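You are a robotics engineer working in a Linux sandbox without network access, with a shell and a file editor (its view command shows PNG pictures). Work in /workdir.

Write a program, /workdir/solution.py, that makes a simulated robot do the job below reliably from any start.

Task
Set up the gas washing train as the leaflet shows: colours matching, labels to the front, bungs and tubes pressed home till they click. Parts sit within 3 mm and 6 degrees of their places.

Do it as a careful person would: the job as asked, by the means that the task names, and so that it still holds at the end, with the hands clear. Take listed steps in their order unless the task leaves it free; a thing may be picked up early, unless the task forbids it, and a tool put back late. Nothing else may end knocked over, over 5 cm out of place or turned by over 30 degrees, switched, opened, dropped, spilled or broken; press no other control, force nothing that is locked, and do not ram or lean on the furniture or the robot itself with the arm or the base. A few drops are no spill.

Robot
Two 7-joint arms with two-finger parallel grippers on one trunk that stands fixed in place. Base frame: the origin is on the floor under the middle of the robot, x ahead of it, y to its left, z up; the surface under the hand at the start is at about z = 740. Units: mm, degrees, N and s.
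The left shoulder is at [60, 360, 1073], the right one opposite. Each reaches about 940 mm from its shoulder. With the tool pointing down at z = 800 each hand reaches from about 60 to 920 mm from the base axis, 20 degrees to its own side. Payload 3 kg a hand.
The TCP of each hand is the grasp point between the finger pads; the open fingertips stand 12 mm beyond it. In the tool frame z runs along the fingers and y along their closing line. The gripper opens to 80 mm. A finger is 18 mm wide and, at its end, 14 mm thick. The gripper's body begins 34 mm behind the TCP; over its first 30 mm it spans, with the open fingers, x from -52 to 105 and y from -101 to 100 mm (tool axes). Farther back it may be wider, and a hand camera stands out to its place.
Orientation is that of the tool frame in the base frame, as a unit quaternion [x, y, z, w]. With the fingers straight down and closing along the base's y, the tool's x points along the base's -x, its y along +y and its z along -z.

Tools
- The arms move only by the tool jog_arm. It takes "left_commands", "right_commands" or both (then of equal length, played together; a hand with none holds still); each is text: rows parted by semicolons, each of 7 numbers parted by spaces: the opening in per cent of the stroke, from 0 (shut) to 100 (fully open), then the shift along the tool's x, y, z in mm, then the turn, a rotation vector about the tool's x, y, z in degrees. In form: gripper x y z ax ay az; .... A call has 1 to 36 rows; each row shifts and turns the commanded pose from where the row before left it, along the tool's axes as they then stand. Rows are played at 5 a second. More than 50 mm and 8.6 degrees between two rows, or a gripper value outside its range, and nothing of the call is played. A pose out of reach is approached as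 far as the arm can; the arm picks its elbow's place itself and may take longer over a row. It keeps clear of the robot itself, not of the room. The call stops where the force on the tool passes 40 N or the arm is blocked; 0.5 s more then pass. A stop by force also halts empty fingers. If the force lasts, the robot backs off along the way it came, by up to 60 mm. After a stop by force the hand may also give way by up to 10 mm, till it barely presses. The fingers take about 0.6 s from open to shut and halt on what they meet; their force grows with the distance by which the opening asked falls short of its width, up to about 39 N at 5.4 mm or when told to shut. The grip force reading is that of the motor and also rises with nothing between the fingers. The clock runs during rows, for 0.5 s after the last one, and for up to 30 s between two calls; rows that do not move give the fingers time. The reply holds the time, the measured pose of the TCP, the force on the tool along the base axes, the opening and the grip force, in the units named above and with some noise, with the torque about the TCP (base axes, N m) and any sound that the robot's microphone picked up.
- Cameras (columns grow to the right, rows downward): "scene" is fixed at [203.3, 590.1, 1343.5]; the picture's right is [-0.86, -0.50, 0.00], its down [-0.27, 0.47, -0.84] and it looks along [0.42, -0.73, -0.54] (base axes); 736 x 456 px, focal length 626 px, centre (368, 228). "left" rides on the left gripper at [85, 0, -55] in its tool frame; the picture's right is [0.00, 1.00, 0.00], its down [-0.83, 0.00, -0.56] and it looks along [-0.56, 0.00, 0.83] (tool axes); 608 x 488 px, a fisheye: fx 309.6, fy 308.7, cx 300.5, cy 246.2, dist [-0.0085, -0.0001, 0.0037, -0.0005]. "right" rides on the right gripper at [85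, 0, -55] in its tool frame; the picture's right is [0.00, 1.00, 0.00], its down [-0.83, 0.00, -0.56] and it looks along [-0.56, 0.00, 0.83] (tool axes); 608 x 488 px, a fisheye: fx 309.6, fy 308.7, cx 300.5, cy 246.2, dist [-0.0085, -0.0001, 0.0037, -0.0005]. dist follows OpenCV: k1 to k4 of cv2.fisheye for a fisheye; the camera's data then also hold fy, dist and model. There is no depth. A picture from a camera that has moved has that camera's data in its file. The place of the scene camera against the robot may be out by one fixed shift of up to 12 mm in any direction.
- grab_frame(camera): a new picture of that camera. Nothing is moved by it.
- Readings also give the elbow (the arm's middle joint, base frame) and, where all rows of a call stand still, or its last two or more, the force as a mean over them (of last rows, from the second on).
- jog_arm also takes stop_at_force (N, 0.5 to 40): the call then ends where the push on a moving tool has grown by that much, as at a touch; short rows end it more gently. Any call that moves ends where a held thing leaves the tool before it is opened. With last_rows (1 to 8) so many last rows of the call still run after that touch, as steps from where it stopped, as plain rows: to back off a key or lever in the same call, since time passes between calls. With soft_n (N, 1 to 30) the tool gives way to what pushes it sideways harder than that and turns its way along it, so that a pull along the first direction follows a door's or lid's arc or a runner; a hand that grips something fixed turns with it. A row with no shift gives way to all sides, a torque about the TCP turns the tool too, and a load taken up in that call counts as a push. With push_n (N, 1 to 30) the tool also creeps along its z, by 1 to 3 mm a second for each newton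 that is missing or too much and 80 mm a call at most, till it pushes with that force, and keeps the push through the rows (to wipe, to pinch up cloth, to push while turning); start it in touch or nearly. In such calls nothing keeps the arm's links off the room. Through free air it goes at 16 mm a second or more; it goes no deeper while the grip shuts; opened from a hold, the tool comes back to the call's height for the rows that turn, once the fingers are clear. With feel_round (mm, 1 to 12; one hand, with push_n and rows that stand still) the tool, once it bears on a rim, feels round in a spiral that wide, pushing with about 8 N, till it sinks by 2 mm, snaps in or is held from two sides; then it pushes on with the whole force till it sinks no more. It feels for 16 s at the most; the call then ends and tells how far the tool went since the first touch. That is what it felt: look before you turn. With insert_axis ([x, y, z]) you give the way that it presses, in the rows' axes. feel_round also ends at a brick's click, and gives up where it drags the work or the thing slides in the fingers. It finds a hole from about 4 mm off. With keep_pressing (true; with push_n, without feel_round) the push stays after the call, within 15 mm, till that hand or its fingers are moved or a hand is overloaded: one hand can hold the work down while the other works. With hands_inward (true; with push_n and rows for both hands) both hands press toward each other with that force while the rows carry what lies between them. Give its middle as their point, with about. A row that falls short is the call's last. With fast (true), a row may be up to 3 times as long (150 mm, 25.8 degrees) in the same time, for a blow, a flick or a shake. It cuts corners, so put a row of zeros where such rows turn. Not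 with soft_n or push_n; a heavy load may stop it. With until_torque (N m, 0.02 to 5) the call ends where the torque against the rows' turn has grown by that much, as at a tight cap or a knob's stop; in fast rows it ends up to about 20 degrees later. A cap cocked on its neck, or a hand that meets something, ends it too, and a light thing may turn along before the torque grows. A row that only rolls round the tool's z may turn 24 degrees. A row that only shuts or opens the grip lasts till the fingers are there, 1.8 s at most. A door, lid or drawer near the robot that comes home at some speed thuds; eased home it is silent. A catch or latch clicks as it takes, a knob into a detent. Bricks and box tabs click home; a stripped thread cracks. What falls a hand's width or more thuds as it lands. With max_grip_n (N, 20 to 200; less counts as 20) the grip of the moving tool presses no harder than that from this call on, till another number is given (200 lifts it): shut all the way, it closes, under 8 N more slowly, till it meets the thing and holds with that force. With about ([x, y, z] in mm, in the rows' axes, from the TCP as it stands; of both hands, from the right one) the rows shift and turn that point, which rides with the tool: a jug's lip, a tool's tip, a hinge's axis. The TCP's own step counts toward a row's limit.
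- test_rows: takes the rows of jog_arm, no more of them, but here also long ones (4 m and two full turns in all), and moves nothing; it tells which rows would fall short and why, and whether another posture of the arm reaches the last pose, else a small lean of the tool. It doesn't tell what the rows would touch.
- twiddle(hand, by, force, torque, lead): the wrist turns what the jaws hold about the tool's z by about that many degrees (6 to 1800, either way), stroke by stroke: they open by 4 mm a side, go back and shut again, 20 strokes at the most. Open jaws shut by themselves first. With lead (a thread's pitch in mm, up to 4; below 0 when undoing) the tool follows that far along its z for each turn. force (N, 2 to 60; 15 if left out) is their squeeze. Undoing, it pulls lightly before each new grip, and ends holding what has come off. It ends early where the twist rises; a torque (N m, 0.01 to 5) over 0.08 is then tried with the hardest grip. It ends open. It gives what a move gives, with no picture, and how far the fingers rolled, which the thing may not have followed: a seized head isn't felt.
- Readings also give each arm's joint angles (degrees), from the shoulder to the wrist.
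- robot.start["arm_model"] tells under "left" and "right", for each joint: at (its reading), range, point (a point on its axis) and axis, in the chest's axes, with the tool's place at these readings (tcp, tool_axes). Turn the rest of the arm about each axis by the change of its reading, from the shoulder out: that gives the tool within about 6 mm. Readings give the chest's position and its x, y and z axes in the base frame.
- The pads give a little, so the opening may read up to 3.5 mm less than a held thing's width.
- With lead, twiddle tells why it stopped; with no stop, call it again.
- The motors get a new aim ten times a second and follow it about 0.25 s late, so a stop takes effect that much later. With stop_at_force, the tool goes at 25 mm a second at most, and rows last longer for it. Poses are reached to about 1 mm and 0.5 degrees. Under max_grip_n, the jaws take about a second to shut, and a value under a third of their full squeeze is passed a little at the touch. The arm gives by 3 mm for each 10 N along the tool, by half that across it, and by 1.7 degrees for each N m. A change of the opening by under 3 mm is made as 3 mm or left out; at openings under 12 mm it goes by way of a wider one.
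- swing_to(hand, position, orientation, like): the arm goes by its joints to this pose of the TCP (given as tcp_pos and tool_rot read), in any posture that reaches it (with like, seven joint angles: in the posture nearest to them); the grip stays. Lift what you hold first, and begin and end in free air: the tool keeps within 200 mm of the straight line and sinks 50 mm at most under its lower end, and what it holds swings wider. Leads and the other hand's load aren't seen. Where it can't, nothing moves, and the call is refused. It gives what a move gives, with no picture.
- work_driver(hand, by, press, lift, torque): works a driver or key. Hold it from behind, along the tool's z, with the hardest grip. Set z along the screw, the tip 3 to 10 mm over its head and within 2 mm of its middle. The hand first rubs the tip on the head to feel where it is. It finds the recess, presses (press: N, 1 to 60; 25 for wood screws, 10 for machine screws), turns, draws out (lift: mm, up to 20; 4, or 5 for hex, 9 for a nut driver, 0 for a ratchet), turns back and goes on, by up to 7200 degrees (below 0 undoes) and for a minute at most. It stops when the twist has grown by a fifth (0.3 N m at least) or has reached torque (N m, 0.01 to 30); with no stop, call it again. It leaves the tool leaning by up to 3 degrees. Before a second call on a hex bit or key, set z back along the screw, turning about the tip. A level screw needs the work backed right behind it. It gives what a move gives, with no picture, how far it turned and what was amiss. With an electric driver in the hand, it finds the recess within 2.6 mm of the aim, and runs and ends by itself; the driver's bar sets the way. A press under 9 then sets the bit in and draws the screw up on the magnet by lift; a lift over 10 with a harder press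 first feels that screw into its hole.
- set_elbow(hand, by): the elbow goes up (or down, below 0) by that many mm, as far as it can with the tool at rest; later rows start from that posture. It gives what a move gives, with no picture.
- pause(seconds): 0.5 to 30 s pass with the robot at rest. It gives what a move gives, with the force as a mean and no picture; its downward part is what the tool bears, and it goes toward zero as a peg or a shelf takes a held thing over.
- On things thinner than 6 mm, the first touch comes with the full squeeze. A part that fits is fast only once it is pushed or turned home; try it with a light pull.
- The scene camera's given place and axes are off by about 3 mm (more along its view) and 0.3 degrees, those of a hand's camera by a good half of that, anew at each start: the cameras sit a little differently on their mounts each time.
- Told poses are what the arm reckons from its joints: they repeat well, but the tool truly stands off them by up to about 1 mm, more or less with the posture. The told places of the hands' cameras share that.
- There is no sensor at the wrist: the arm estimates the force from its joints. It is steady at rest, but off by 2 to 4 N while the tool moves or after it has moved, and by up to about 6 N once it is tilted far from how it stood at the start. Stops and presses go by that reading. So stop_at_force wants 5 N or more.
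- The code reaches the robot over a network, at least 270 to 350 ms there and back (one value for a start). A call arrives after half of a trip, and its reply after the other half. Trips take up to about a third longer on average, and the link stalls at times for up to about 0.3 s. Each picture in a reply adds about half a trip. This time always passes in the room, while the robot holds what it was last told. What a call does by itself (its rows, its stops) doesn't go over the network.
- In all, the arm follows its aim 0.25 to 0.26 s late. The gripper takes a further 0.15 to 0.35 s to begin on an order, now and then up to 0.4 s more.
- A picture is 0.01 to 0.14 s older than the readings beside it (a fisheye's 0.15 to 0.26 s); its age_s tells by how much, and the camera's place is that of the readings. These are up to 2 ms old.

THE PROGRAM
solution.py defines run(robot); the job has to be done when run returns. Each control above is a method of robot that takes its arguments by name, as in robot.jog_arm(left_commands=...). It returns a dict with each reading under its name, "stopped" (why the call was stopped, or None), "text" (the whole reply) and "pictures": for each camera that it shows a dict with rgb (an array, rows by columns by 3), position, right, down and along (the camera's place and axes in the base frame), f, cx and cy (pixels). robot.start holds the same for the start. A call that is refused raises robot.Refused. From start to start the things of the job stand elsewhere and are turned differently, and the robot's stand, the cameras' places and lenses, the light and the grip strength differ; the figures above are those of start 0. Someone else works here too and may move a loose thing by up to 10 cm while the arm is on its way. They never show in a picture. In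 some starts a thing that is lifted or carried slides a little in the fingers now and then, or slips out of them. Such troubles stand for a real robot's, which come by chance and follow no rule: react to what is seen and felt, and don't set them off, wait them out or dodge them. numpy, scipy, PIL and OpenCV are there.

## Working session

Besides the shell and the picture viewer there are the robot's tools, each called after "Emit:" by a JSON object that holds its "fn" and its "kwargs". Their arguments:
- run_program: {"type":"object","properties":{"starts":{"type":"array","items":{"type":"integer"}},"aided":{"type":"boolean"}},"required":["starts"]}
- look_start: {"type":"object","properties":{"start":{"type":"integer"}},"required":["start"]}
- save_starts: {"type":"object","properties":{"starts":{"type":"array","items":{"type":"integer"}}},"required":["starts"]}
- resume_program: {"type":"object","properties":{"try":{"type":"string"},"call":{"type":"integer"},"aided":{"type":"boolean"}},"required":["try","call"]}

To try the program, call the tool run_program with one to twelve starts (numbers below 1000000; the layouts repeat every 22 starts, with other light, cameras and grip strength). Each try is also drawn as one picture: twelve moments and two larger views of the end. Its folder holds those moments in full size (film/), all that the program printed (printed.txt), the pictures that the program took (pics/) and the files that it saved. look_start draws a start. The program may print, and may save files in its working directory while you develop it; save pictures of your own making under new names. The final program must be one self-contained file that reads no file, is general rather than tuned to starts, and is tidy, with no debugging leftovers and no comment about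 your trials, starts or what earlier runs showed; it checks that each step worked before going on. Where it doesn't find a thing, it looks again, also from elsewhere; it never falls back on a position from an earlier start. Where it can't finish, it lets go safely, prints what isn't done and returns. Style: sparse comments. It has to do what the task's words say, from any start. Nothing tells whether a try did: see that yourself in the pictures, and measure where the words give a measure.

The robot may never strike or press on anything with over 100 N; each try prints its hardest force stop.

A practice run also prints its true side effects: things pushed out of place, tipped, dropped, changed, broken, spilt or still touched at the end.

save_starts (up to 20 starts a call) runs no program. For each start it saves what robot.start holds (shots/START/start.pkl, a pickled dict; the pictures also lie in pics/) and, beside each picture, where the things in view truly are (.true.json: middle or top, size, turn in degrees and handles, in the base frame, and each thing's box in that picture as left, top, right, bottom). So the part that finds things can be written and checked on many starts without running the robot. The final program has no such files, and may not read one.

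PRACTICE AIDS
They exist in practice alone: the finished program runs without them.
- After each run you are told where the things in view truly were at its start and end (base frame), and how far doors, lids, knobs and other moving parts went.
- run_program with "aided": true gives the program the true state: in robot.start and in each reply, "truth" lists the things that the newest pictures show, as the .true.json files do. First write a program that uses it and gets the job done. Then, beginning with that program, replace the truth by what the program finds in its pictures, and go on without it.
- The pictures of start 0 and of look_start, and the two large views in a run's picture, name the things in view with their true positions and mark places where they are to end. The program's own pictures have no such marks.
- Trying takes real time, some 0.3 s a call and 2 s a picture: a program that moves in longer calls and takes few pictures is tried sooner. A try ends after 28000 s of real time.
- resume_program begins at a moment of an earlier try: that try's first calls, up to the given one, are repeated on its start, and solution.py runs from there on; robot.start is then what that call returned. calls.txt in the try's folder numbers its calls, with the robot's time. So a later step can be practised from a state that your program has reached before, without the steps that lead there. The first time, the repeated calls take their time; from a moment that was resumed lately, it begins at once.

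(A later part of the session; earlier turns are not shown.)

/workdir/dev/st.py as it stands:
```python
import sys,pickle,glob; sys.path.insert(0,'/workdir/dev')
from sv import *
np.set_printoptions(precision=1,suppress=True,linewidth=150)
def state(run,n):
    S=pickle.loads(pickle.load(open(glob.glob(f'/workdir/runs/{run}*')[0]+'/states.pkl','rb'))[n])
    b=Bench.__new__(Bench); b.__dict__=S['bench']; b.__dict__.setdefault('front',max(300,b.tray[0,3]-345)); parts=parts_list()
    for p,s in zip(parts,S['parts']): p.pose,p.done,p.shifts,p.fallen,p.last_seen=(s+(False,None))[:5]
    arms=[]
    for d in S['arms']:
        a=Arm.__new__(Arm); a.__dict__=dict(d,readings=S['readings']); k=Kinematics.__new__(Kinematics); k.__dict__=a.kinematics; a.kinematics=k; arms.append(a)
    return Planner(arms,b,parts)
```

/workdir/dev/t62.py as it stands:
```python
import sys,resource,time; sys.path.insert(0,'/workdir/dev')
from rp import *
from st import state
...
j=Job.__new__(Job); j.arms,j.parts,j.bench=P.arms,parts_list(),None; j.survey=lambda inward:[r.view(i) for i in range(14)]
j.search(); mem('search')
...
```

```bash
cd /workdir && cat dev/t62.py && cat dev/t9.py && cat dev/t12.py && cat dev/hook.py
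```

```text
import sys,resource,time; sys.path.insert(0,'/workdir/dev')
from rp import *
from st import state
mem('start'); r=Run('032_start99'); P=state('032_start99',37)
j=Job.__new__(Job); j.arms,j.parts,j.bench=P.arms,parts_list(),None; j.survey=lambda inward:[r.view(i) for i in range(14)]
j.search(); mem('search')
j.survey=lambda inward:[r.view(i) for i in (range(31,45) if inward else range(17,31))]
j.parts[0].last_seen=np.array([582,-50,850.]); j.search(); mem('again')
print(j.parts[0].pose)
import sys,time,pickle; sys.path.insert(0,'dev')
from sv import *
NAMES={'red bottle':'generator bottle','blue bottle':'wash bottle','yellow bottle':'trap bottle'}
def true_pose(n,T):
    t=T[NAMES.get(n,n)]; c=np.array(t['centre'],float)
    if 'bottle' in n: return upright(*(c-42*Z),t['yaw'])
    if 'bung' in n: return upright(*(c+13*Z),t['yaw'])
    if 'link' in n: return upright(*(c+51*Z),t['yaw'])
    if 'drying' in n: return upright(*(c-22*Z),t['yaw'])
if __name__=='__main__':
  E={}
  for l in map(int,sys.argv[1:]):
    vs,T=views(l); t0=time.time(); b=Bench(vs); line=f'{l:2d}'; parts=parts_list()
    for p in parts:
        p.pose=pose=p.find(vs,b)
        if pose is None: line+=f' | {p.name} NONE {getattr(p,"dbg","")}'; continue
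        if 'funnel' in p.name:
            t=T[p.name]; pass
        else:
            tp=true_pose(p.name,T); e=np.r_[(pose-tp)[:2,3],wrap(bearing(pose[:,0])-bearing(tp[:,0]))]
            E.setdefault(type(p).__name__,[]).append(e)
            pass
            if np.abs(e[:2]).max()>2.5 or abs(e[2])>5: line+=f" | {p.name} {e.round(1)}"
    b.note_clutter(vs,parts)
    line+=f' front {b.front:.0f}/{b.tray[0,3]-345:.0f} clutter {len(b.clutter)} minx {min(c[0][0,3] for c in b.clutter):.0f}'
    pickle.dump((b.__dict__,[p.pose for p in parts]),open(f'dev/cache/w{l}.pkl','wb'))
    print(line,f't{time.time()-t0:.0f}',flush=True)
  for k,e in E.items(): print(k,'med',np.median(e,0).round(2),'mad',(1.48*np.median(np.abs(e-np.median(e,0)),0)).round(2))
import sys,time,pickle; sys.path.insert(0,'dev')
from sv import *
class FakeArm:
    def __init__(s,st,name):
        s.name=name; s.side=1 if name=='left' else -1
        s.kinematics=Kinematics(st['arm_model'][name],frame(st['chest position'],np.array(st['chest axes']).T))
        s.pose=s.aim=frame((370,s.side*340,1050),tool_rotation(0))
def world(l):
    st=pickle.load(open(f'shots/{l}/start.pkl','rb'))
    d,poses=pickle.load(open(f'dev/cache/w{l}.pkl','rb')); b=Bench.__new__(Bench); b.__dict__=d; d.setdefault('front',max(300,b.tray[0,3]-345))
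    parts=parts_list()
    for p,q in zip(parts,poses): p.pose=q
    arms=[FakeArm(st,h) for h in HANDS]
    return Planner(arms,b,parts)
def desc(T):
    y,t=yaw_and_tilt(T[:3,:3]); return f'{y:.0f}/{np.linalg.norm(t):.0f}'
def short(p): return (p.colour[0]+type(p).__name__[:2]) if not p.round else type(p).__name__[:3]
def do(m):
    s=f' {m.arm.name[0].upper()}{m.cost:.1f}' if m.fitting else f' <{short(m.part)} {m.arm.name[0].upper()}{m.cost:.0f} {desc(m.part.pose@m.grasp)}{' s%.0f w%.0f'%(np.degrees(np.arcsin(abs(m.grasp[2,1]))),m.width) if m.part.round else ''}>{m.goal[0,3]:.0f},{m.goal[1,3]:.0f}>'
    if m.fitting and (m.cost>6 or isinstance(m.part,Funnel)): s+=f'[{desc(m.part.pose@m.grasp)}>{desc(m.goal@m.grasp)}]'
    m.part.pose=m.part.home(P.bench.tray) if m.fitting else m.goal; m.part.done=m.fitting; m.part.shifts+=1; m.part.fallen=isinstance(m.part,(Link,DryingTube))
    return s
if __name__=='__main__':
  for l in map(int,sys.argv[1:]):
    P=world(l); line=f'{l:2d}'; t0=time.time()
    for p in P.parts[1:]:
        for k in range(3):
            m=P.early_move(p) if not p.shifts else None
            if not m: break
            line+=do(m)
    line+=' |'
    for p in P.parts+P.parts:
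        if p.done: continue
        for k in range(4):
            m=P.next_move(p)
            if m is None: break
            line+=do(m)
            if p.done: break
        if not p.done: line+=f' **{p.name}**'
    print(line,f't{time.time()-t0:.0f}',flush=True)


import pickle, json, traceback, time as _time
NAMES={'red bottle':'generator bottle','blue bottle':'wash bottle','yellow bottle':'trap bottle'}
def _f(x):
    if isinstance(x,np.ndarray) and x.shape==(4,4): return f'[{x[0,3]:.1f} {x[1,3]:.1f} {x[2,3]:.1f} y{bearing(x[:,0] if lean(x)<45 or lean(x)>135 else x[:,2]):.1f} l{lean(x):.1f}]'
    if isinstance(x,np.ndarray): return str(np.round(x,1).tolist())
    if isinstance(x,float): return f'{x:.2f}'
    return str(x)
class Proxy:
    def __init__(s, robot):
        s.r=robot; s.Refused=robot.Refused; s.k=0; s.start=robot.start; s.n=0; s.truth={}; s.log=open('log.txt','w'); s.views=[]; s.fits=[]; s.fresh=[]; s.moved=[]; s.states={}
        for t in s.start.get('truth',[]): s.truth[t['name']]=t
    def __getattr__(s,name):
        f=getattr(s.r,name)
        def g(**k):
            try: r=f(**k)
            except s.Refused as e: s.say('REFUSED',name,e); raise
            s.n+=1
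            s.fresh=[t['name'] for t in r.get('truth',[])]
            for t in r.get('truth',[]): s.truth[t['name']]=t
            h='left' if 'left_commands' in k or k.get('hand')=='left' else 'right'
            if name=='grab_frame': s.log.write(f"{s.n} pic {k['camera']}\n"); r['pictures'][k['camera']]['n']=s.n; r['pictures'][k['camera']]['k']=s.k; s.k+=1
            else:
                o=' '.join(f'{a[:4]}={b}' for a,b in k.items() if not a.endswith('commands') and a not in ('hand','position','orientation','like','insert_axis'))
                s.log.write(f"{s.n} t{r.get('clock')} {name[:3]} {h[0]} {o} p{r.get(h+'_tcp_pos')} w{r.get(h+'_width')} F{r.get(h+'_contact_force')} q{[round(x) for x in r.get(h+'_joint angles',[])]} {(r.get('stopped') or '')[:110]} {r.get('heard') or ''}\n")
            if 'feel_round' in k: s.say('feel',[l for l in r['text'].split('\n') if 'feel' in l or 'felt' in l or 'touch' in l][:2])
            s.log.flush()
            return r
        return g
    def say(s,*a):
        s.log.write(f'#{s.n} '+' '.join(map(_f,a))+'\n'); s.log.flush()
    def tr(s,n):
        n=NAMES.get(n,n); t=s.truth.get(n); return f"T{'' if n in s.fresh else '(old)'}{[int(c) for c in t['centre']]} y{t['yaw']:.0f} l{t['tilt']}" if t else ''
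    def close(s):
        pickle.dump((s.views,s.fits),open('rec.pkl','wb')); pickle.dump(s.states,open('states.pkl','wb'))
def instrument(R):
    def wrap_(cls,name,after):
        f=cls.__dict__[name]
        def g(self,*a,**k):
            r=f(self,*a,**k); after(self,r,*a); return r
        setattr(cls,name,g)
    view0=Arm.view
    def view(self,picture=None):
        picture=picture or self.picture(); v=view0(self,picture); v.id=len(R.views)
        R.views.append(dict(pic={a:b for a,b in picture.items() if a!='rgb'},pose=v.pose,opening=v.opening,balance=self.balance,hand=self.name,mount=self.mount,truth={n:R.truth[n] for n in R.fresh})); return v
    Arm.view=view
    def refit(p,r,views,bench):
        R.fits.append(('refit',p.name,[v.id for v in views],p.pose,r)); R.say('refit',p.name,len(views),r[0],r[1],float(p.shown(views[-1],r[0])),R.tr(p.name))
    for c in (Part,Funnel,Rack): wrap_(c,'refit',refit)
    def held(p,r,views,grasp,more=None):
        R.fits.append(('held',p.name,[v.id for v in views],grasp,r,[(s.name,s.pose) for s,x in p.seats])); d=inverse(r[0])@grasp
        R.say('held',p.name,len(views),np.r_[d[:3,3],rotvec(d[:3,:3])],'tip',apply(inverse(r[0]),p.tip)-apply(inverse(grasp),p.tip),r[1])
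    cg=Job.check_grasp
    def check_grasp(j,views,more=lambda pose,view:[],adopt=True):
        p,g=j.held.part,j.held.grasp; got=[]; fh=p.fit_held
        def spy(*a): got.append(fh(*a)); return got[-1]
        p.fit_held=spy
        try: return cg(j,views,more,adopt)
        finally:
            del p.fit_held
            held(p,next((x for x in got if x[0] is j.held.grasp),got[0]),views,g)
    Job.check_grasp=check_grasp
    def home(p,r,tray,views=()):
        if len(views): R.fits.append(('home',p.name,[v.id for v in views],tray,r,[(s.name,s.pose) for s,x in p.seats])); R.say('home',p.name,r,'vs tray',(r-tray@p.place)[:2,3])
    for c in (Part,Bottle): wrap_(c,'home',home)
    lo=Job.locate
    def locate(j,p,views,shift):
        b=p.pose
        try: return lo(j,p,views,shift)
        finally:
            if p.fallen: R.fits.append(('fallen',p.name,[v.id for v in views],b,p.pose)); R.say('locate',p.name,len(views),b,p.pose,R.tr(p.name))
    Job.locate=locate
    wrap_(Part,'likeliest',lambda p,r,views,solids: R.say('likeliest',p.name,[views[0].id,views[-1].id],r[0],float(r[1]),'usual',p.pose,R.tr(p.name)))
    wrap_(Job,'search',lambda j,r: R.say('search',' '.join(f"{p.name[:1]+p.name.split()[1][:2]}{'D' if p.done else '?' if p.pose is None else 'F' if p.fallen else '.'}" for p in j.parts)))
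    wrap_(Job,'swivel',lambda j,r: R.say('swivel',j.held.arm.pose@inverse(j.held.grasp),R.tr(j.held.part.name)) if j.held.part.fallen else None)
    wrap_(Job,'lower',lambda j,r,*a: R.say('lower',float(r)))
    pr=Job.press
    def press(arm,*a):
        r=pr(arm,*a); R.say('press','snap' in arm.heard,float(r),arm.heard.split()); return r
    Job.press=staticmethod(press)
    def save(j):
        R.states[R.n]=pickle.dumps(dict(bench={a:b for a,b in j.bench.__dict__.items() if a not in('grid','covered')},parts=[(p.pose,p.done,p.shifts,p.fallen,p.last_seen) for p in j.parts],arms=[{a:(b.__dict__ if a=='kinematics' else b) for a,b in x.__dict__.items() if a not in('robot','readings')} for x in j.arms],readings={a:b for a,b in j.arms[0].readings.items() if a not in('pictures','truth')}))
    wrap_(Job,'search',lambda j,r: save(j))
    co=Job.carry_out
    def carry_out(j,m):
        R.say('=== MOVE',m.part.name,m.arm.name,'fit' if m.fitting else 'aside',float(m.cost),'tool',m.part.pose@m.grasp,'to',m.goal@m.grasp,f'cpu{_time.process_time():.0f}')
        save(j)
        return co(j,m)
    Job.carry_out=carry_out
    w0=Job.work
    def work(j):
        try: w0(j)
        except Exception as e:
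            R.say(traceback.format_exc())
            if type(e).__name__=='_Stop': j.end=lambda: None
            raise
    Job.work=work
    T0=Trouble.__init__
    def ti(self,*a): R.say('!!! TROUBLE',*a); T0(self,*a)
    Trouble.__init__=ti
_run=run
def run(robot):
    global R; R=Proxy(robot); instrument(R); R.n=globals().get('FIRST',0)
    try: _run(R)
    except Exception as e: R.say(traceback.format_exc()); print("" if type(e).__name__=="_Stop" else traceback.format_exc()[-400:])
    finally: R.close()
```

```bash
cd /workdir && export OMP_NUM_THREADS=1 OPENBLAS_NUM_THREADS=1 && ./build && (python3 dev/t62.py > /tmp/t62.txt 2>&1 &) ; (timeout 1500 python3 dev/t9.py $(seq 0 21) > /tmp/t9.txt 2>&1 &) ; cat src/a_base.py src/b_camera.py
```

```text
2282 solution.py
"""Sets up the gas washing train: bottles, bungs, link tubes, thistle funnel, drying tube."""
import collections
import contextlib
import copy
import functools
import itertools

import cv2
import numpy as np
from scipy import ndimage
from scipy.optimize import least_squares, linear_sum_assignment
from scipy.spatial.transform import Rotation

HANDS = ("left", "right")
COLOURS = ("red", "blue", "yellow")
TABLE = 740.0
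X, Y, Z = np.eye(3)


def unit(v):
    return v / np.maximum(np.linalg.norm(v, axis=-1, keepdims=True), 1e-9)


def wrap(angle, period=360.0):
    return (angle + period / 2) % period - period / 2


def heading(angle):
    return np.array([np.cos(np.radians(angle)), np.sin(np.radians(angle)), 0.0])


def bearing(v):
    return float(np.degrees(np.arctan2(v[1], v[0])))


def turn(axis, angle):
    return Rotation.from_rotvec(np.radians(angle) * np.asarray(axis, float)).as_matrix()


def rotvec(matrix):
    return np.degrees(Rotation.from_matrix(matrix).as_rotvec())


def frame(position=(0, 0, 0), rotation=np.eye(3)):
    pose = np.eye(4)
    pose[:3, :3], pose[:3, 3] = rotation, position
    return pose


def frames(positions, rotations):
    poses = np.tile(np.eye(4), (len(positions), 1, 1))
    poses[:, :3, :3], poses[:, :3, 3] = rotations.as_matrix(), positions
    return poses


def upright(x, y, z, yaw):
    return frame((x, y, z), turn(Z, yaw))


def inverse(pose):
    return frame(-pose[:3, :3].T @ pose[:3, 3], pose[:3, :3].T)


def apply(pose, points):
    return np.asarray(points, float) @ pose[:3, :3].T + pose[:3, 3]


def carried(poses, points):
    """The points at each of the poses."""
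    return points @ poses[:, :3, :3].transpose(0, 2, 1) + poses[:, None, :3, 3]


def shifted(pose, offset):
    return frame(pose[:3, 3] + offset, pose[:3, :3])


def raised(poses, height):
    poses = np.array(poses)
    poses[..., 2, 3] += height
    return poses


def nudged(pose, x):
    """The pose moved by x[:3] and turned by the rotation vector x[3:], in its own axes."""
    return pose @ frame(x[:3], Rotation.from_rotvec(np.radians(x[3:6])).as_matrix())


def gap(a, b):
    """Distance and angle between two poses."""
    return np.linalg.norm(a[:3, 3] - b[:3, 3]), np.linalg.norm(rotvec(a[:3, :3].T @ b[:3, :3]))


def lean(pose):
    return float(np.degrees(np.arccos(np.clip(pose[2, 2], -1, 1))))


def plate(points, half_x, half_y, corner=0.0):
    """Signed distance in the plane from a rectangle with round corners."""
    x, y = np.abs(points[..., 0]) - half_x + corner, np.abs(points[..., 1]) - half_y + corner
    return np.hypot(np.maximum(x, 0), np.maximum(y, 0)) + np.minimum(np.maximum(x, y), 0) - corner


def solid(centre, half, corner=0.0, rotation=np.eye(3)):
    """A box whose upright edges are rounded: a cylinder, if they are rounded all the way."""
    return frame(centre, rotation), np.array(half, float), corner


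def distance(shape, points):
    pose, half, corner = shape
    local = (points - pose[:3, 3]) @ pose[:3, :3]
    flat, high = plate(local, half[0], half[1], corner), np.abs(local[..., 2]) - half[2]
    return np.hypot(np.maximum(flat, 0), np.maximum(high, 0)) + np.minimum(np.maximum(flat, high), 0)


# ---------------------------------------------------------------- pictures

DOWN = np.diag([-1.0, 1.0, -1.0])
MOUNT = frame((85, 0, -55), turn(Y, -34.18) @ np.array([Y, -X, Z]).T)
STRENGTHS = {"redness": (1, -1, 0), "blueness": (-1, 0, 1), "yellowness": (0.5, 0.5, -1), "warmth": (1, 0, -1),
             "red fill": (0, -1, 0), "blue fill": (-1, 0, 0), "yellow fill": (0, 0, -1), "white fill": (0, 0, 1)}
TINTS = {"red tint": (1, 0.4), "blue tint": (-0.5, 0.5), "yellow tint": (0, -1), "white tint": (-0.5, 0.5)}
KINDS = COLOURS + ("dark", "glint", "wood", "white", "bench", "pale", "foreign")
TABLE_RGB = np.array([94.0, 111.0, 106.0])


def sample(image, pixels):
    flat = np.asarray(pixels, np.float32).reshape(-1, 2)
    flat = np.pad(flat, ((0, -len(flat) % 256), (0, 0))).reshape(-1, 256, 2)
    values = cv2.remap(image, flat, None, cv2.INTER_LINEAR, borderMode=cv2.BORDER_REPLICATE)
    values = values.reshape((-1,) + image.shape[2:])[:int(np.prod(pixels.shape[:-1]))]
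    return values.reshape(pixels.shape[:-1] + image.shape[2:])


def white_balance(pictures):
    """Gains that give the bench, which fills most of these pictures, its usual tint."""
    bench = np.median(np.concatenate([p["rgb"][30:330, 120:480].reshape(-1, 3) for p in pictures]), 0)
    return TABLE_RGB / bench


class View:
    """A hand camera's picture with the camera's pose."""

    def __init__(self, picture, pose, opening=80.0, balance=np.ones(3), hand=None, mount=MOUNT):
        self.raw, self.balance = np.ascontiguousarray(picture["rgb"]), np.float32(balance)
        self.pose, self.eye, self.opening, self.hand = pose, pose[:3, 3], opening, hand
        self.focal = np.array([picture["f"], picture["fy"]])
        self.centre = np.array([picture["cx"], picture["cy"]]) - 0.5
        self.dist = np.asarray(picture["dist"], float)
        self.free = self.free_mask(inverse(mount))
        self.channels = {}

    @property
    def rgb(self):
        return (self.raw * self.balance).astype(np.float32)

    def stretch(self, angle):
        k, a = self.dist, angle * angle
        return 1 + a * (k[0] + a * (k[1] + a * (k[2] + a * k[3])))

    def pixels(self, d):
        r = np.hypot(d[..., 0], d[..., 1]) + 1e-9
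        angle = np.minimum(np.arctan2(r, d[..., 2]), 1.6)
        return self.centre + self.focal * d[..., :2] * (angle * self.stretch(angle) / r)[..., None]

    def project(self, points):
        return self.pixels((np.asarray(points, float) - self.eye) @ self.pose[:3, :3])

    def rays(self, pixels):
        xy = (np.asarray(pixels, float) - self.centre) / self.focal
        r = np.linalg.norm(xy, axis=-1, keepdims=True) + 1e-9
        angle = r / self.stretch(r / self.stretch(r))
        return np.concatenate([xy / r * np.sin(angle), np.cos(angle)], -1) @ self.pose[:3, :3].T

    def on_level(self, pixels, z):
        d = self.rays(pixels)
        return self.eye + d * ((z - self.eye[2]) / np.minimum(d[..., 2], -1e-3))[..., None]

    def free_mask(self, to_camera):
        """The pixels that show the room and not the gripper or the lens's dark corners."""
        h, w = self.raw.shape[:2]
        mask = np.zeros((h, w), np.uint8)
        cv2.circle(mask, tuple(int(c) for c in self.centre), 318, 255, -1)
        edge = [(19, y, -31) for y in np.linspace(-130, 130, 15)]
        body = np.vstack([self.pixels(apply(to_camera, edge)), [(w, h), (0, h)]])
        cv2.fillPoly(mask, [body.astype(np.int32)], 0)
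        for side in (-1, 1):
            for rings in (((-1, 15.5, 12.5), (-1, 16, -7)), ((7, 16, -5), (14, 29, -24), (5, 29, -36))):
                corners = [(x, side * (self.opening / 2 + y), z)
                           for *ys, z in rings for y in ys for x in (-10.5, 10.5)]
                hull = cv2.convexHull(self.pixels(apply(to_camera, corners)).astype(np.int32))
                cv2.fillConvexPoly(mask, hull, 0)
        mask[[0, 1, -2, -1]] = 0
        mask[:, [0, 1, -2, -1]] = 0
        return mask

    def moved(self, pose):
        """The same picture with the camera's pose given in other axes."""
        view = copy.copy(self)
        view.pose, view.eye = pose, pose[:3, 3]
        return view

    def without(self, solids):
        """The same picture with these solids masked out."""
        view = copy.copy(self)
        view.free = self.free.copy()
        for pose, half, corner in solids:
            rim = np.array([np.clip((half[0] + 2) * heading(a) * (1 if corner == half[0] else 2), -half - 2, half + 2)
                            for a in range(0, 360, 15)])
            points = apply(pose, np.vstack([rim + z * (half[2] + 1) * Z for z in np.linspace(-1, 1, 5)]))
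            cv2.fillConvexPoly(view.free, cv2.convexHull(self.project(points).astype(np.int32)), 0)
        return view

    def shows(self, pixels):
        return sample(self.free, pixels) > 252

    def read(self, name, pixels):
        """A channel's values at these pixels."""
        if name not in self.channels:
            self.channels[name] = np.uint8(255 * extent(self.rgb, name)) if name in KINDS else strength(self.rgb, name)
        return sample(self.channels[name], pixels) / np.float32(255 if name in KINDS else 1)

    def warp(self, name, points):
        """A channel's values at points of the room, and which of these points are in view."""
        pixels = self.project(points)
        return sample(self.rgb, pixels) if name == "rgb" else self.read(name, pixels), self.shows(pixels)


def ramp(value, low, high):
    return np.clip((value - low) / (high - low), 0, 1)


def tints(rgb):
    """How much more red and blue than green each pixel has, and how much blue, all as logarithms."""
    red, green, blue = np.moveaxis(np.log(cv2.GaussianBlur(rgb, (0, 0), 0.7) + 6), 2, 0)
    return red - green, blue - green, blue


def strength(rgb, name):
    """Brightness or the strength of a colour, for finding edges."""
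    if name in STRENGTHS:
        return rgb @ np.float32(STRENGTHS[name]) / 100
    if name in TINTS:
        r, b, _ = tints(rgb)
        return TINTS[name][0] * r + TINTS[name][1] * b
    return np.log((rgb.mean(2) if name == "light" else rgb.min(2) if name == "whiteness" else rgb[..., 2]) + 12)


def extent(rgb, name):
    """How surely each pixel is of a kind, from 0 to 1."""
    if name == "dark":
        light = cv2.GaussianBlur(strength(rgb, "light"), (0, 0), 0.7)
        return ramp(cv2.morphologyEx(light, cv2.MORPH_BLACKHAT, np.ones((15, 15))), 0.08, 0.45)
    if name == "glint":
        pallor = cv2.GaussianBlur(strength(rgb, "pallor"), (0, 0), 1.0)
        return ramp(cv2.morphologyEx(pallor, cv2.MORPH_TOPHAT, np.ones((13, 13))), 0.03, 0.2)
    r, b, blue = tints(rgb)
    if name == "red":
        return ramp(r - 0.7 * np.abs(b), 0.05, 0.6)
    if name == "blue":
        return ramp(np.minimum(b, -r), 0.06, 0.42)
    if name == "yellow":
        return ramp(-b - 1.5 * np.abs(r - 0.1), 0.22, 0.65)
    brown = ramp(-b - 1.5 * r, 0.45, 0.3) * ramp(r + b, 0.3, 0.15)
    if name == "wood":
        return ramp(r, 0.0, 0.12) * ramp(-b, 0.05, 0.18) * brown
    white = ramp(np.hypot(r - 0.02, b + 0.02), 0.24, 0.1)
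    bench = ramp(np.abs(r + 0.2), 0.14, 0.09) * ramp(np.abs(b + 0.03), 0.2, 0.13)
    if name in ("white", "bench"):
        return white if name == "white" else bench
    bare = bench >= min(bench.max(), 0.5)
    if name == "pale":
        return white * ramp(blue - np.median(blue[bare]), -0.1, 0.35)
    unlike_bench = ramp(np.hypot(r - np.median(r[bare]), 0.3 * (b - np.median(b[bare]))), 0.015, 0.085)
    unlike_wood = cv2.morphologyEx(1 - brown * ramp(r - b, 0.31, 0.44), cv2.MORPH_OPEN, np.ones((3, 3)))
    seam = cv2.morphologyEx(np.maximum(1 - unlike_bench, 1 - unlike_wood), cv2.MORPH_CLOSE, np.ones((5, 5)))
    return np.minimum(unlike_bench, np.where(cv2.erode(unlike_wood, np.ones((7, 7))) < 0.5, 1 - seam, 1))


def floor_grid(xs, ys, z):
    return np.stack(np.broadcast_arrays(np.asarray(xs)[:, None], np.asarray(ys)[None, :], z), -1)


# ---------------------------------------------------------------- fitting outlines to edges

def segment(a, b, outward, count, trim=0.12):
    """Points along an edge, its direction, and the direction toward the brighter side."""
    a, b = np.asarray(a, float), np.asarray(b, float)
    points = a + np.linspace(trim, 1 - trim, count)[:, None] * (b - a)
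    return np.stack([points, np.tile(unit(b - a), (count, 1)), np.tile(outward, (count, 1))])


def circle(centre, radius, sign, count, eye):
    """A level circle whose points keep their places toward the eye, however the circle's frame is turned."""
    a = np.radians(bearing(np.subtract(eye, centre)) + (np.arange(count) + 0.5) * 360 / count)
    radial = np.stack([np.cos(a), np.sin(a), 0 * a], 1)
    return np.stack([np.asarray(centre) + radius * radial, np.cross(Z, radial), sign * radial])


def bore(centre, eye, count=14):
    """The dark part of a chamfered hole in a level face as seen from the eye, darker inside."""
    outline = circle((0, 0, 0), 3.05, 1, count, eye - centre)
    points = outline[0] + 0.8 * (eye - centre) / (eye - centre)[2] * (1, 1, 0)
    outline[0] = centre + points * np.minimum(4.2 / np.linalg.norm(points, axis=1, keepdims=True), 1)
    return outline


def rod_outline(a, b, radius_a, radius_b, eye, count=6):
    """The silhouette of a round rod as seen from the eye, brighter inside."""
    axis = unit(b - a)
    side = unit(np.cross(axis, eye - a))
    toward = np.cross(side, axis)
    graze = np.arccos(np.clip(radius_a / ((eye - a) @ toward), 0, 0.99))
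    lines = [segment(a + radius_a * n, b + radius_b * n, -n, count)
             for n in (np.cos(graze) * toward + k * np.sin(graze) * side for k in (-1, 1))]
    for end, radius, out in ((a, radius_a, -axis), (b, radius_b, axis)):
        sweep = np.linspace(-0.8, 0.8, count)[:, None]
        angle = np.pi - sweep * (np.pi - graze) if (eye - end) @ out > 0 else sweep * graze
        radial = np.cos(angle) * toward + np.sin(angle) * side
        lines.append(np.stack([end + radius * radial, np.cross(axis, radial), -unit(radial + out)]))
    return np.concatenate(lines, 1)


def placed(outline, pose):
    return np.stack([apply(pose, outline[0]), outline[1] @ pose[:3, :3].T, outline[2] @ pose[:3, :3].T])


def find_edges(view, name, outline, reach, floor, masked=True):
    """For each outline point, the strongest rise of a channel across it, within reach pixels."""
    points, tangent, outward = outline
    at = view.project(points)
    along = unit(view.project(points + 0.2 * tangent) - at)
    normal = np.stack([-along[:, 1], along[:, 0]], 1)
    normal *= np.sign(((view.project(points + 0.2 * outward) - at) * normal).sum(1))[:, None]
    steps = np.arange(-reach - 1, reach + 1.01, 0.5)
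    line = at[:, None] + steps[None, :, None] * normal[:, None]
    profile = sum(view.read(name, line + w * along[:, None]) for w in (-1, 0, 1)) / 3
    slope = 2 * ndimage.gaussian_filter1d(profile, 1.6, axis=1, order=1)
    best = (slope * np.exp(-0.35 * (steps / reach) ** 2))[:, 2:-2].argmax(1) + 2
    low, peak, high = (slope[np.arange(len(at)), best + k] for k in (-1, 0, 1))
    offset = steps[best] + 0.5 * np.clip(0.5 * (low - high) / np.minimum(low - 2 * peak + high, -1e-9), -1, 1)
    seen = (view.shows(at) if masked else np.ones(len(at), bool)) & np.isfinite(floor)
    good = seen & (peak > floor) & (peak >= 0.97 * np.maximum(low, high))
    return at + offset[:, None] * normal, normal, good, seen


def fit_outline(views, outlines, start, spread, reaches=(8, 4, 2)):
    """Adjusts the numbers x till outlines(x, view), a list of (channel, floor, outline), lie on edges.

    Returns x and the share of the points in view that ended on an edge."""
    def forgive_strays(z):
        on_edge = np.arange(len(z)) < len(z) - len(start)
        return np.where(on_edge, [np.log1p(z), 1 / (1 + z), -1 / (1 + z) ** 2], [z, 1 + 0 * z, 0 * z])

    x, share = np.array(start, float), 0.0
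    for reach in reaches:
        found = [[find_edges(v, name, outline, reach, floor, v.hand is not None)
                  for name, floor, outline in outlines(x, v)] for v in views]

        def misfit(x):
            parts = [((view.project(outline[0][good]) - at[good]) * normal[good]).sum(1)
                     for view, edges in zip(views, found)
                     for (_, _, outline), (at, normal, good, _) in zip(outlines(x, view), edges)]
            return np.concatenate(parts + [0.3 * (x - start) / spread])

        result = least_squares(misfit, x, loss=forgive_strays, f_scale=max(0.4, reach / 5), max_nfev=12)
        seen = sum(edge[3].sum() for edges in found for edge in edges)
        x, share = result.x, (np.abs(result.fun[:-len(x)]) < 0.9).sum() / max(seen, 12)
    return x, share


def calibrate_mount(pictures, opening):
    """The camera's true place on the gripper, from where the black finger pads lie in its pictures."""
    a, b, c, d, e, f = np.array([(8.8, 9.12, 9.72), (8.8, -0.8, 9.39), (8.8, 9.4, -5.43), (8.8, 8.1, -5.83),
                                 (-8.8, 8.42, -5.44), (-8.8, 0.1, -5.47)]) + opening / 2 * Y
    pad = np.concatenate([segment(a, b, Z, 8, 0.15), segment(a, c, Y, 12, 0.15),
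                          segment(d, e, Y, 12, 0.15), segment(e, f, -X, 6, 0.15)], 1)
    pads = np.concatenate([pad, pad * (1, -1, 1)], 1)

    def mount(x):
        return nudged(MOUNT, (x[0], x[1], x[2], 0, 0, x[3]))

    x, share = fit_outline([View(p, MOUNT) for p in pictures],
                           lambda x, _: [("light", 0.04, placed(pads, MOUNT @ inverse(mount(x))))],
                           np.zeros(4), np.array([5, 5, 5, 0.3]), (14, 8, 4, 2))
    return mount(x) if share > 0.6 else MOUNT
```

```bash
cd /workdir && cat src/c_arm.py src/d_find.py
```

```text
# ---------------------------------------------------------------- arms

def tool_rotation(yaw, tilt=(0.0, 0.0, 0.0)):
    """Fingers down, turned by yaw about the vertical, then tilted by a level rotation vector."""
    return Rotation.from_rotvec(np.radians(tilt)).as_matrix() @ turn(Z, yaw) @ DOWN


def yaw_and_tilt(rotation):
    axis = np.cross(-Z, rotation[:, 2])
    tilt = unit(axis) * np.degrees(np.arctan2(np.linalg.norm(axis), -rotation[2, 2]))
    return bearing(Rotation.from_rotvec(-np.radians(tilt)).as_matrix() @ -rotation[:, 0]), tilt


def between(a, b, step, laps=0):
    """Poses from a (left out) to b, no farther apart than step, with laps extra whole turns of the wrist."""
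    (yaw0, tilt0), (yaw1, tilt1) = yaw_and_tilt(a[:3, :3]), yaw_and_tilt(b[:3, :3])
    spin, shift = wrap(yaw1 - yaw0) + 360 * laps, b[:3, 3] - a[:3, 3]
    swing = abs(spin) + np.linalg.norm(tilt1 - tilt0)
    count = int(np.ceil(max(np.linalg.norm(shift) / step, swing / min(step / 1.5, 8), 1)))
    return [frame(a[:3, 3] + s * shift, tool_rotation(yaw0 + s * spin, tilt0 + s * (tilt1 - tilt0)))
            for s in np.arange(1, count + 1) / count]


def through(corners, step):
    return [pose for a, b in zip(corners, corners[1:]) for pose in between(a, b, step)]


class Kinematics:
    def __init__(self, model, chest):
        self.zero = np.array(model["at"])
        self.low, self.high = (np.array(model["range"]) + (5, -5)).T
        self.low[[3, 5]] = 30, 6  # a straight elbow or wrist is singular
        self.points = apply(chest, model["point"])
        self.axes = unit(np.array(model["axis"]) @ chest[:3, :3].T)
        self.tool = chest @ frame(model["tcp"], Rotation.from_matrix(np.array(model["tool_axes"]).T).as_matrix())
        self.shoulder = self.points[0]

    def forward(self, q):
        """Tool poses, joint points and joint axes for rows of joint angles."""
        change = np.radians(q - self.zero)
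        rotation, origin = np.tile(np.eye(3), (len(q), 1, 1)), np.zeros((len(q), 3))
        points, axes = np.empty((2, len(q), 7, 3))
        for j, (point, axis) in enumerate(zip(self.points, self.axes)):
            points[:, j], axes[:, j] = origin + rotation @ point, rotation @ axis
            k, a = np.cross(np.eye(3), axis), change[:, j, None, None]
            rotation = rotation @ (np.eye(3) + np.sin(a) * k + (1 - np.cos(a)) * (k @ k))
            origin = points[:, j] - rotation @ point
        poses = np.tile(np.eye(4), (len(q), 1, 1))
        poses[:, :3, :3], poses[:, :3, 3] = rotation @ self.tool[:3, :3], origin + rotation @ self.tool[:3, 3]
        return poses, points, axes

    def seeds(self, poses):
        wrist = poses[:, :3, 3] - 200 * poses[:, :3, 2] - self.shoulder
        q = np.tile([0.0, 25, 0, 105, 0, 50, 0], (len(poses), 1))
        q[:, 0] = np.degrees(np.arctan2(wrist[:, 1], wrist[:, 0])) * self.axes[0, 2]
        now = self.forward(q)[0]
        left = np.einsum("nji,njk->nik", now[:, :3, :3], poses[:, :3, :3])
        spin = np.degrees(np.arctan2(left[:, 1, 0] - left[:, 0, 1], left[:, 0, 0] + left[:, 1, 1]))
        middle = (self.low[6] + self.high[6]) / 2
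        q[:, 6] = middle + wrap(spin * np.sign(self.axes[6] @ self.tool[:3, 2]) - middle)
        return q

    def step(self, poses, q, wish):
        """Joint angles nearer to the poses by the least change from the wished one, and how far off q was."""
        now, points, axes = self.forward(q)
        spin = Rotation.from_matrix(poses[:, :3, :3] @ now[:, :3, :3].transpose(0, 2, 1)).as_rotvec()
        error = np.hstack([(poses[:, :3, 3] - now[:, :3, 3]) / 300, spin])
        jac = np.concatenate([np.cross(axes, now[:, None, :3, 3] - points) / 300, axes], 2).transpose(0, 2, 1)
        need = error - np.einsum("nij,nj->ni", jac, wish)
        gram = jac @ jac.transpose(0, 2, 1) + 1e-3 * np.eye(6)
        move = wish + np.einsum("nij,ni->nj", jac, np.linalg.solve(gram, need[..., None])[..., 0])
        move /= np.maximum(np.abs(move).max(1, keepdims=True) / 0.35, 1)
        return np.clip(q + np.degrees(move), self.low, self.high), np.linalg.norm(error, axis=1)

    def solve(self, poses, q=None, rounds=22):
        """Joint angles with the elbow up for each pose, and how awkward they are (inf: out of reach)."""
        poses = np.asarray(poses)
        q = self.seeds(poses) if q is None else np.array(q, float)
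        for k in range(rounds):
            q, error = self.step(poses, q, np.radians(q) * (0, 0, -0.3, 0, 0, 0, 0) * (k < rounds - 4))
        margin = np.minimum(q - self.low, self.high - q)
        cost = (ramp(margin, np.array([15, 15, 15, 22, 15, 18, 12]), 0) ** 2).sum(1) + (q[:, 4] / 90) ** 2
        return q, np.where(error < 0.004, cost, np.inf)

    def follow(self, q, path):
        """The joint angles along a path if the elbow is kept up; None if the arm can't follow it."""
        rows = [np.array(q, float)]
        for pose in path[1::2] + path[-1:]:
            q, cost = self.solve([pose], rows[-1:], 8)
            if not np.isfinite(cost[0]):
                return None
            rows.append(q[0])
        return np.array(rows)

    def drift(self, q, path):
        """The joint angles along a path as the arm picks them itself, and how far they swing the elbow sideways."""
        rows = [np.array([q], float)]
        for pose in path:
            rows.append(self.step(pose[None], rows[-1], np.zeros((1, 7)))[0])
        points = self.forward(np.vstack(rows))[1] - self.shoulder
        return np.vstack(rows), np.abs((points[:, 3] * unit(np.cross(Z, points[:, 4]))).sum(1))


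class Arm:
    def __init__(self, robot, name, readings):
        self.robot, self.name, self.readings = robot, name, readings
        self.side = 1 if name == "left" else -1
        start = robot.start
        self.kinematics = Kinematics(start["arm_model"][name],
                                     frame(start["chest position"], np.array(start["chest axes"]).T))
        self.aim = self.pose
        self.opening = 80.0 if self.width > 78 else self.width
        self.mount, self.balance, self.offsets = MOUNT, np.ones(3), []
        self.heard, self.popped = "", False

    @property
    def pose(self):
        rotation = Rotation.from_quat(self.readings[self.name + "_tool_rot"]).as_matrix()
        return frame(self.readings[self.name + "_tcp_pos"], rotation)

    @property
    def width(self):
        return self.readings[self.name + "_width"]

    @property
    def joints(self):
        return np.array(self.readings[self.name + "_joint angles"])

    @property
    def force(self):
        return np.array(self.readings[self.name + "_contact_force"])

    def note(self, reply):
        self.readings.update(reply)
        self.heard += " " + str(reply.get("heard") or "")
        self.popped |= "pop" in self.heard
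        return reply.get("stopped")

    def play(self, path, **options):
        """Moves through the poses, one a row. Returns why the move was stopped, or None."""
        for first in range(0, len(path), 36):
            rows, poses = [], [self.aim] + path[first:first + 36]
            for a, b in zip(poses, poses[1:]):
                step = inverse(a) @ b
                values = [self.opening / 0.8, *step[:3, 3], *rotvec(step[:3, :3])]
                rows.append(" ".join(f"{v:.3f}" for v in values))
            try:
                stopped = self.note(self.robot.jog_arm(**{self.name + "_commands": ";".join(rows)}, **options))
            except self.robot.Refused as refusal:
                return str(refusal)
            self.track(poses, stopped or "push_n" in options)
            if stopped:
                return stopped
        return None

    def track(self, poses, cut_short):
        """Keeps the estimate of the commanded pose, from which the next rows start, in step with the arm."""
        now, aim = self.pose, poses[-1]
        distance, angle = gap(now, aim)
        if cut_short or distance > 3 or angle > 1.5:
            nearest = min(poses, key=lambda pose: sum(gap(pose, now)))
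            self.aim = frame(now[:3, 3], (nearest if gap(nearest, now)[1] < 1 else now)[:3, :3])
        elif gap(poses[0], aim)[0] > 1:
            error = inverse(aim) @ now
            self.aim = nudged(aim, np.r_[0.4 * error[:3, 3], 0.15 * rotvec(error[:3, :3])])
        else:
            self.aim = aim

    def sweep(self, path, room):
        """Plays a path through free air, raising the elbow again where it drifts aside or runs out of room."""
        while path:
            q, sway = self.kinematics.drift(self.joints, path)
            astray = (sway > 70) | ((sway > 12) & (room(q) < 0))
            count = min(max(np.argmax(np.r_[astray[1:], True]), 3), len(path))
            stopped = self.play(path[:count])
            if stopped:
                return stopped
            path = path[count:]
            if path or astray[count] or sway[count] > 45:
                self.raise_elbow()
        return None

    def raise_elbow(self):
        q, cost = self.kinematics.solve([self.aim], [self.joints])
        if np.isfinite(cost[0]):
            with contextlib.suppress(self.robot.Refused):
                self.note(self.robot.swing_to(hand=self.name, position=self.aim[:3, 3].tolist(), like=q[0].tolist(),
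                                              orientation=Rotation.from_matrix(self.aim[:3, :3]).as_quat().tolist()))

    def move(self, pose, step=35.0, **options):
        return self.play(between(self.aim, pose, step), **options)

    def settle(self, pose, point):
        """Takes out most of what is left of the error at a point of the tool's frame."""
        miss = apply(pose, point) - apply(self.pose, point)
        if np.linalg.norm(miss) > 0.6:
            self.play([shifted(self.aim, 0.7 * miss)])

    def rest(self, rows=3, **options):
        return self.play([self.aim] * rows, **options)

    def grip(self, opening, **options):
        was_holding = self.opening == 0
        self.opening = float(np.clip(opening, 0, 80))
        self.rest(3, **options)
        if was_holding and gap(self.aim, self.pose)[0] > 1:
            self.aim = frame(self.pose[:3, 3], self.aim[:3, :3])

    def picture(self):
        picture = self.robot.grab_frame(camera=self.name)["pictures"][self.name]
        u, _, vt = np.linalg.svd(np.array([picture["right"], picture["down"], picture["along"]], float).T)
        tool = frame(picture["position"], u @ vt) @ inverse(MOUNT)
        self.offsets.append(np.r_[(self.pose - tool)[:3, 3], rotvec(self.pose[:3, :3] @ tool[:3, :3].T)])
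        return dict(picture, tool=tool)

    def view(self, picture=None):
        """A view whose pose agrees with the arm's readings, which stand off the pictures' data by a steady bit."""
        picture = picture or self.picture()
        offset, tool = np.median(self.offsets, 0), picture["tool"]
        tool = frame(tool[:3, 3] + offset[:3], Rotation.from_rotvec(np.radians(offset[3:])).as_matrix() @ tool[:3, :3])
        return View(picture, tool @ self.mount, self.width, self.balance, self.name, self.mount)


# ---------------------------------------------------------------- finding things

def mosaic(views, name, points):
    """A channel at points of the room, as a mean over the views in which near ones count most."""
    total, weight = 0.0, 0.0
    for view in views:
        value, seen = view.warp(name, points)
        share = seen * (300 / np.maximum(np.linalg.norm(points - view.eye, axis=-1), 200)) ** 3
        total, weight = total + share * value, weight + share
    return (total / (weight + 0.03)).astype(np.float32)


def match(image, grid, pattern, size, yaws=(0.0,), count=1, apart=30.0):
    """The best places (score, x, y, yaw) for a pattern, which gives masks of what is on and off it."""
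    step = grid[1, 0, 0] - grid[0, 0, 0]
    span = step * np.arange(-int(size / step), int(size / step) + 1)
    best, best_yaw = np.full(image.shape, -9.0), np.zeros(image.shape)
    for yaw in yaws:
        on, off = pattern(floor_grid(span, span, 0) @ turn(Z, yaw))
        score = cv2.filter2D(image, -1, (on / on.sum() - off / off.sum()).astype(np.float32))
        best_yaw[score > best] = yaw
        best = np.maximum(best, score)
    peaks = []
    for _ in range(count):
        at = np.unravel_index(best.argmax(), best.shape)
        peaks.append((best[at], grid[at][0], grid[at][1], best_yaw[at]))
        best[np.linalg.norm(grid - grid[at], axis=-1) < apart] = -9
    return peaks


def patch(half_x, half_y, corner=0.0, band=10.0):
    def pattern(points):
        distance = plate(points, half_x, half_y, corner)
        return distance < 0, (distance > 1) & (distance < band)
    return pattern


def nearest_views(views, point, count):
    """The views that show a point from nearest."""
    showing = [v for v in views if v.shows(v.project([point]))[0]]
    return sorted(showing, key=lambda v: np.linalg.norm(v.eye - point))[:count]


def fit_level(views, outlines, pose, spread=(10, 10, 5), reaches=(8, 4, 2)):
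    """Fits outlines(pose, view) by shifting the pose level and turning it about the vertical."""
    def moved(x):
        return frame(pose[:3, 3] + (x[0], x[1], 0), turn(Z, x[2]) @ pose[:3, :3])

    x, share = fit_outline(views, lambda x, view: outlines(moved(x), view), np.zeros(3), np.array(spread), reaches)
    return moved(x), share


def rectangle(centre, half_x, half_y, sign, counts):
    corners = np.asarray(centre) + np.array([(1, -1, 0), (1, 1, 0), (-1, 1, 0), (-1, -1, 0)]) * (half_x, half_y, 0)
    return np.concatenate([segment(corners[k], corners[(k + 1) % 4], sign * out, counts[k % 2])
                           for k, out in enumerate((X, Y, -X, -Y))], 1)


def tray_outlines(pose, view):
    pockets = np.concatenate([rectangle((x, 0, 23), 25.75, 25.75, 1, (7, 7)) for x in (-90, 0, 90)], 1)
    return [("light", 0.02, placed(pockets, pose))]


def rack_outlines(pose, view):
    return [("warmth", 0.03, placed(rectangle((0, 0, 86), 168, 12, -1, (4, 30)), pose))]


class Bench:
    """What is no part of the train: tray, rack, leaflet, side wall and whatever else stands about."""

    def __init__(self, views, tray=None):
        self.grid = grid = floor_grid(np.arange(300, 1130, 3.0), np.arange(-720, 720, 3.0), TABLE)
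        self.covered = covered = self.hidden(views, grid)
        wood = covered * ramp(mosaic(views, "wood", grid), 0.2, 0.6)
        across = np.arange(-130, -50, 1.5)

        def best(image, pattern, size, outlines=None):
            _, x, y, yaw = match(image, grid, pattern, size, across)[0]
            pose = upright(x, y, TABLE, yaw)
            if outlines:
                pose, _ = fit_level(nearest_views(views, pose[:3, 3], 5), outlines, pose, (3, 3, 2), (4, 2))
            return pose

        def easel(points):
            on, off = patch(210, 96, band=15)(points)
            return on & (points[..., 1] < -30), off & (points[..., 1] < -30)

        self.tray = best(wood, patch(152, 40), 175, tray_outlines) if tray is None else tray
        self.rack = best(wood * ~self.under(self.tray, 154, 41), patch(170, 30), 190, rack_outlines)
        covered[self.under(self.tray, 162, 50) | self.under(self.rack, 180, 40)] = 0
        self.leaflet = best(covered, easel, 255)
        covered[self.under(self.leaflet, 222, 200)] *= grid[self.under(self.leaflet, 222, 200)][:, 0] < self.leaflet[0, 3] - 150
        self.wall = grid[0, np.argmax(covered[35:165].mean(0) < 0.5), 1]
        self.front = grid[np.argmax(covered[:, 140:340].mean(1) < 0.5), 0, 0]
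        covered[(grid[..., 1] < self.wall + 15) | (grid[..., 0] < self.front + 40)] = 0
        self.clutter = []

    @staticmethod
    def hidden(views, points, grounds=("bench",)):
        """1 where no view looks past a point at one of these grounds."""
        seen = [np.prod(view.warp(ground, points), 0) for view in views for ground in grounds]
        return 1 - np.max(seen, 0).astype(np.float32)

    def under(self, pose, half_x, half_y):
        return plate(apply(inverse(pose), self.grid), half_x, half_y) < 0

    def bears(self, foot):
        """Whether a bottle could stand with its foot here: on the bench, on the tray or in a pocket."""
        x, y, z = apply(inverse(self.tray), foot)
        outside = plate(np.array([x, y]), 135, 40)
        return outside > 15 if z < 3 else outside < 3 and (z > 15 or np.hypot(wrap(x, 90), y) < 4)

    def note_clutter(self, views, parts):
        """Takes what covers the bench and is no part of the job for an obstacle."""
        covered = self.covered > 0.5
        for part in parts:
            for shape in part.solids_at(part.pose) if part.pose is not None else ():
                covered &= np.min([distance(shape, self.grid + z * Z) for z in (5, 25)], 0) > 13
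        covered &= (self.grid[..., 0] < 1000) & (self.grid[..., 1] < 560)
        labels, count = ndimage.label(ndimage.binary_opening(ndimage.binary_closing(covered), np.ones((4, 4))))
        for k in range(1, count + 1):
            cells = self.grid[labels == k]
            (x, y), (length, width), yaw = cv2.minAreaRect(cells[:, :2].astype(np.float32))
            half = (length / 2 + 3, width / 2 + 3, self.height(views, cells))
            self.clutter.append(solid((x, y, TABLE), half, 0, turn(Z, yaw)))

    def height(self, views, cells):
        """The height over these cells at which the views stop agreeing on what they see there."""
        heights = np.arange(0, 160, 10.0)
        points = cells + heights[:, None, None] * Z
        colours, seen = map(np.array, zip(*(view.warp("rgb", points) for view in nearest_views(views, cells.mean(0), 5))))
        colours = np.ma.array(np.log(colours + 12), mask=np.repeat(~seen[..., None], 3, -1))
        agreed = np.abs(colours - colours.mean(0)).max((0, 3)).filled(0) < 0.25
        count = (agreed & (self.hidden(views, points, ("bench", "wood")) > 0.5)).sum(1)
        return heights[np.argmax(np.r_[(count < 0.3 * np.maximum.accumulate(count))[:-1], True])] + 5

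    def solids(self):
        tray = [solid((0, y, 11.5), (135, 7, 11.5)) for y in (-33, 33)] + [solid((0, 0, 3), (153, 40, 3))]
        tray += [solid((x, 0, 11.5), (19 if abs(x) < 90 else 9.5, 40, 11.5)) for x in (-125.5, -45, 45, 125.5)]
        leaflet = [solid(apply(frame((0, -100, 0), turn(X, -30)), (0, 40, 155)), (211, 40, 155), 0, turn(X, -30))]
        groups = ((self.tray, tray), (self.leaflet, leaflet),
                  (np.eye(4), [solid((600, self.wall - 200, 1000), (900, 200, 900))] + self.clutter))
        return [(pose @ own, half, corner) for pose, shapes in groups for own, half, corner in shapes]
```

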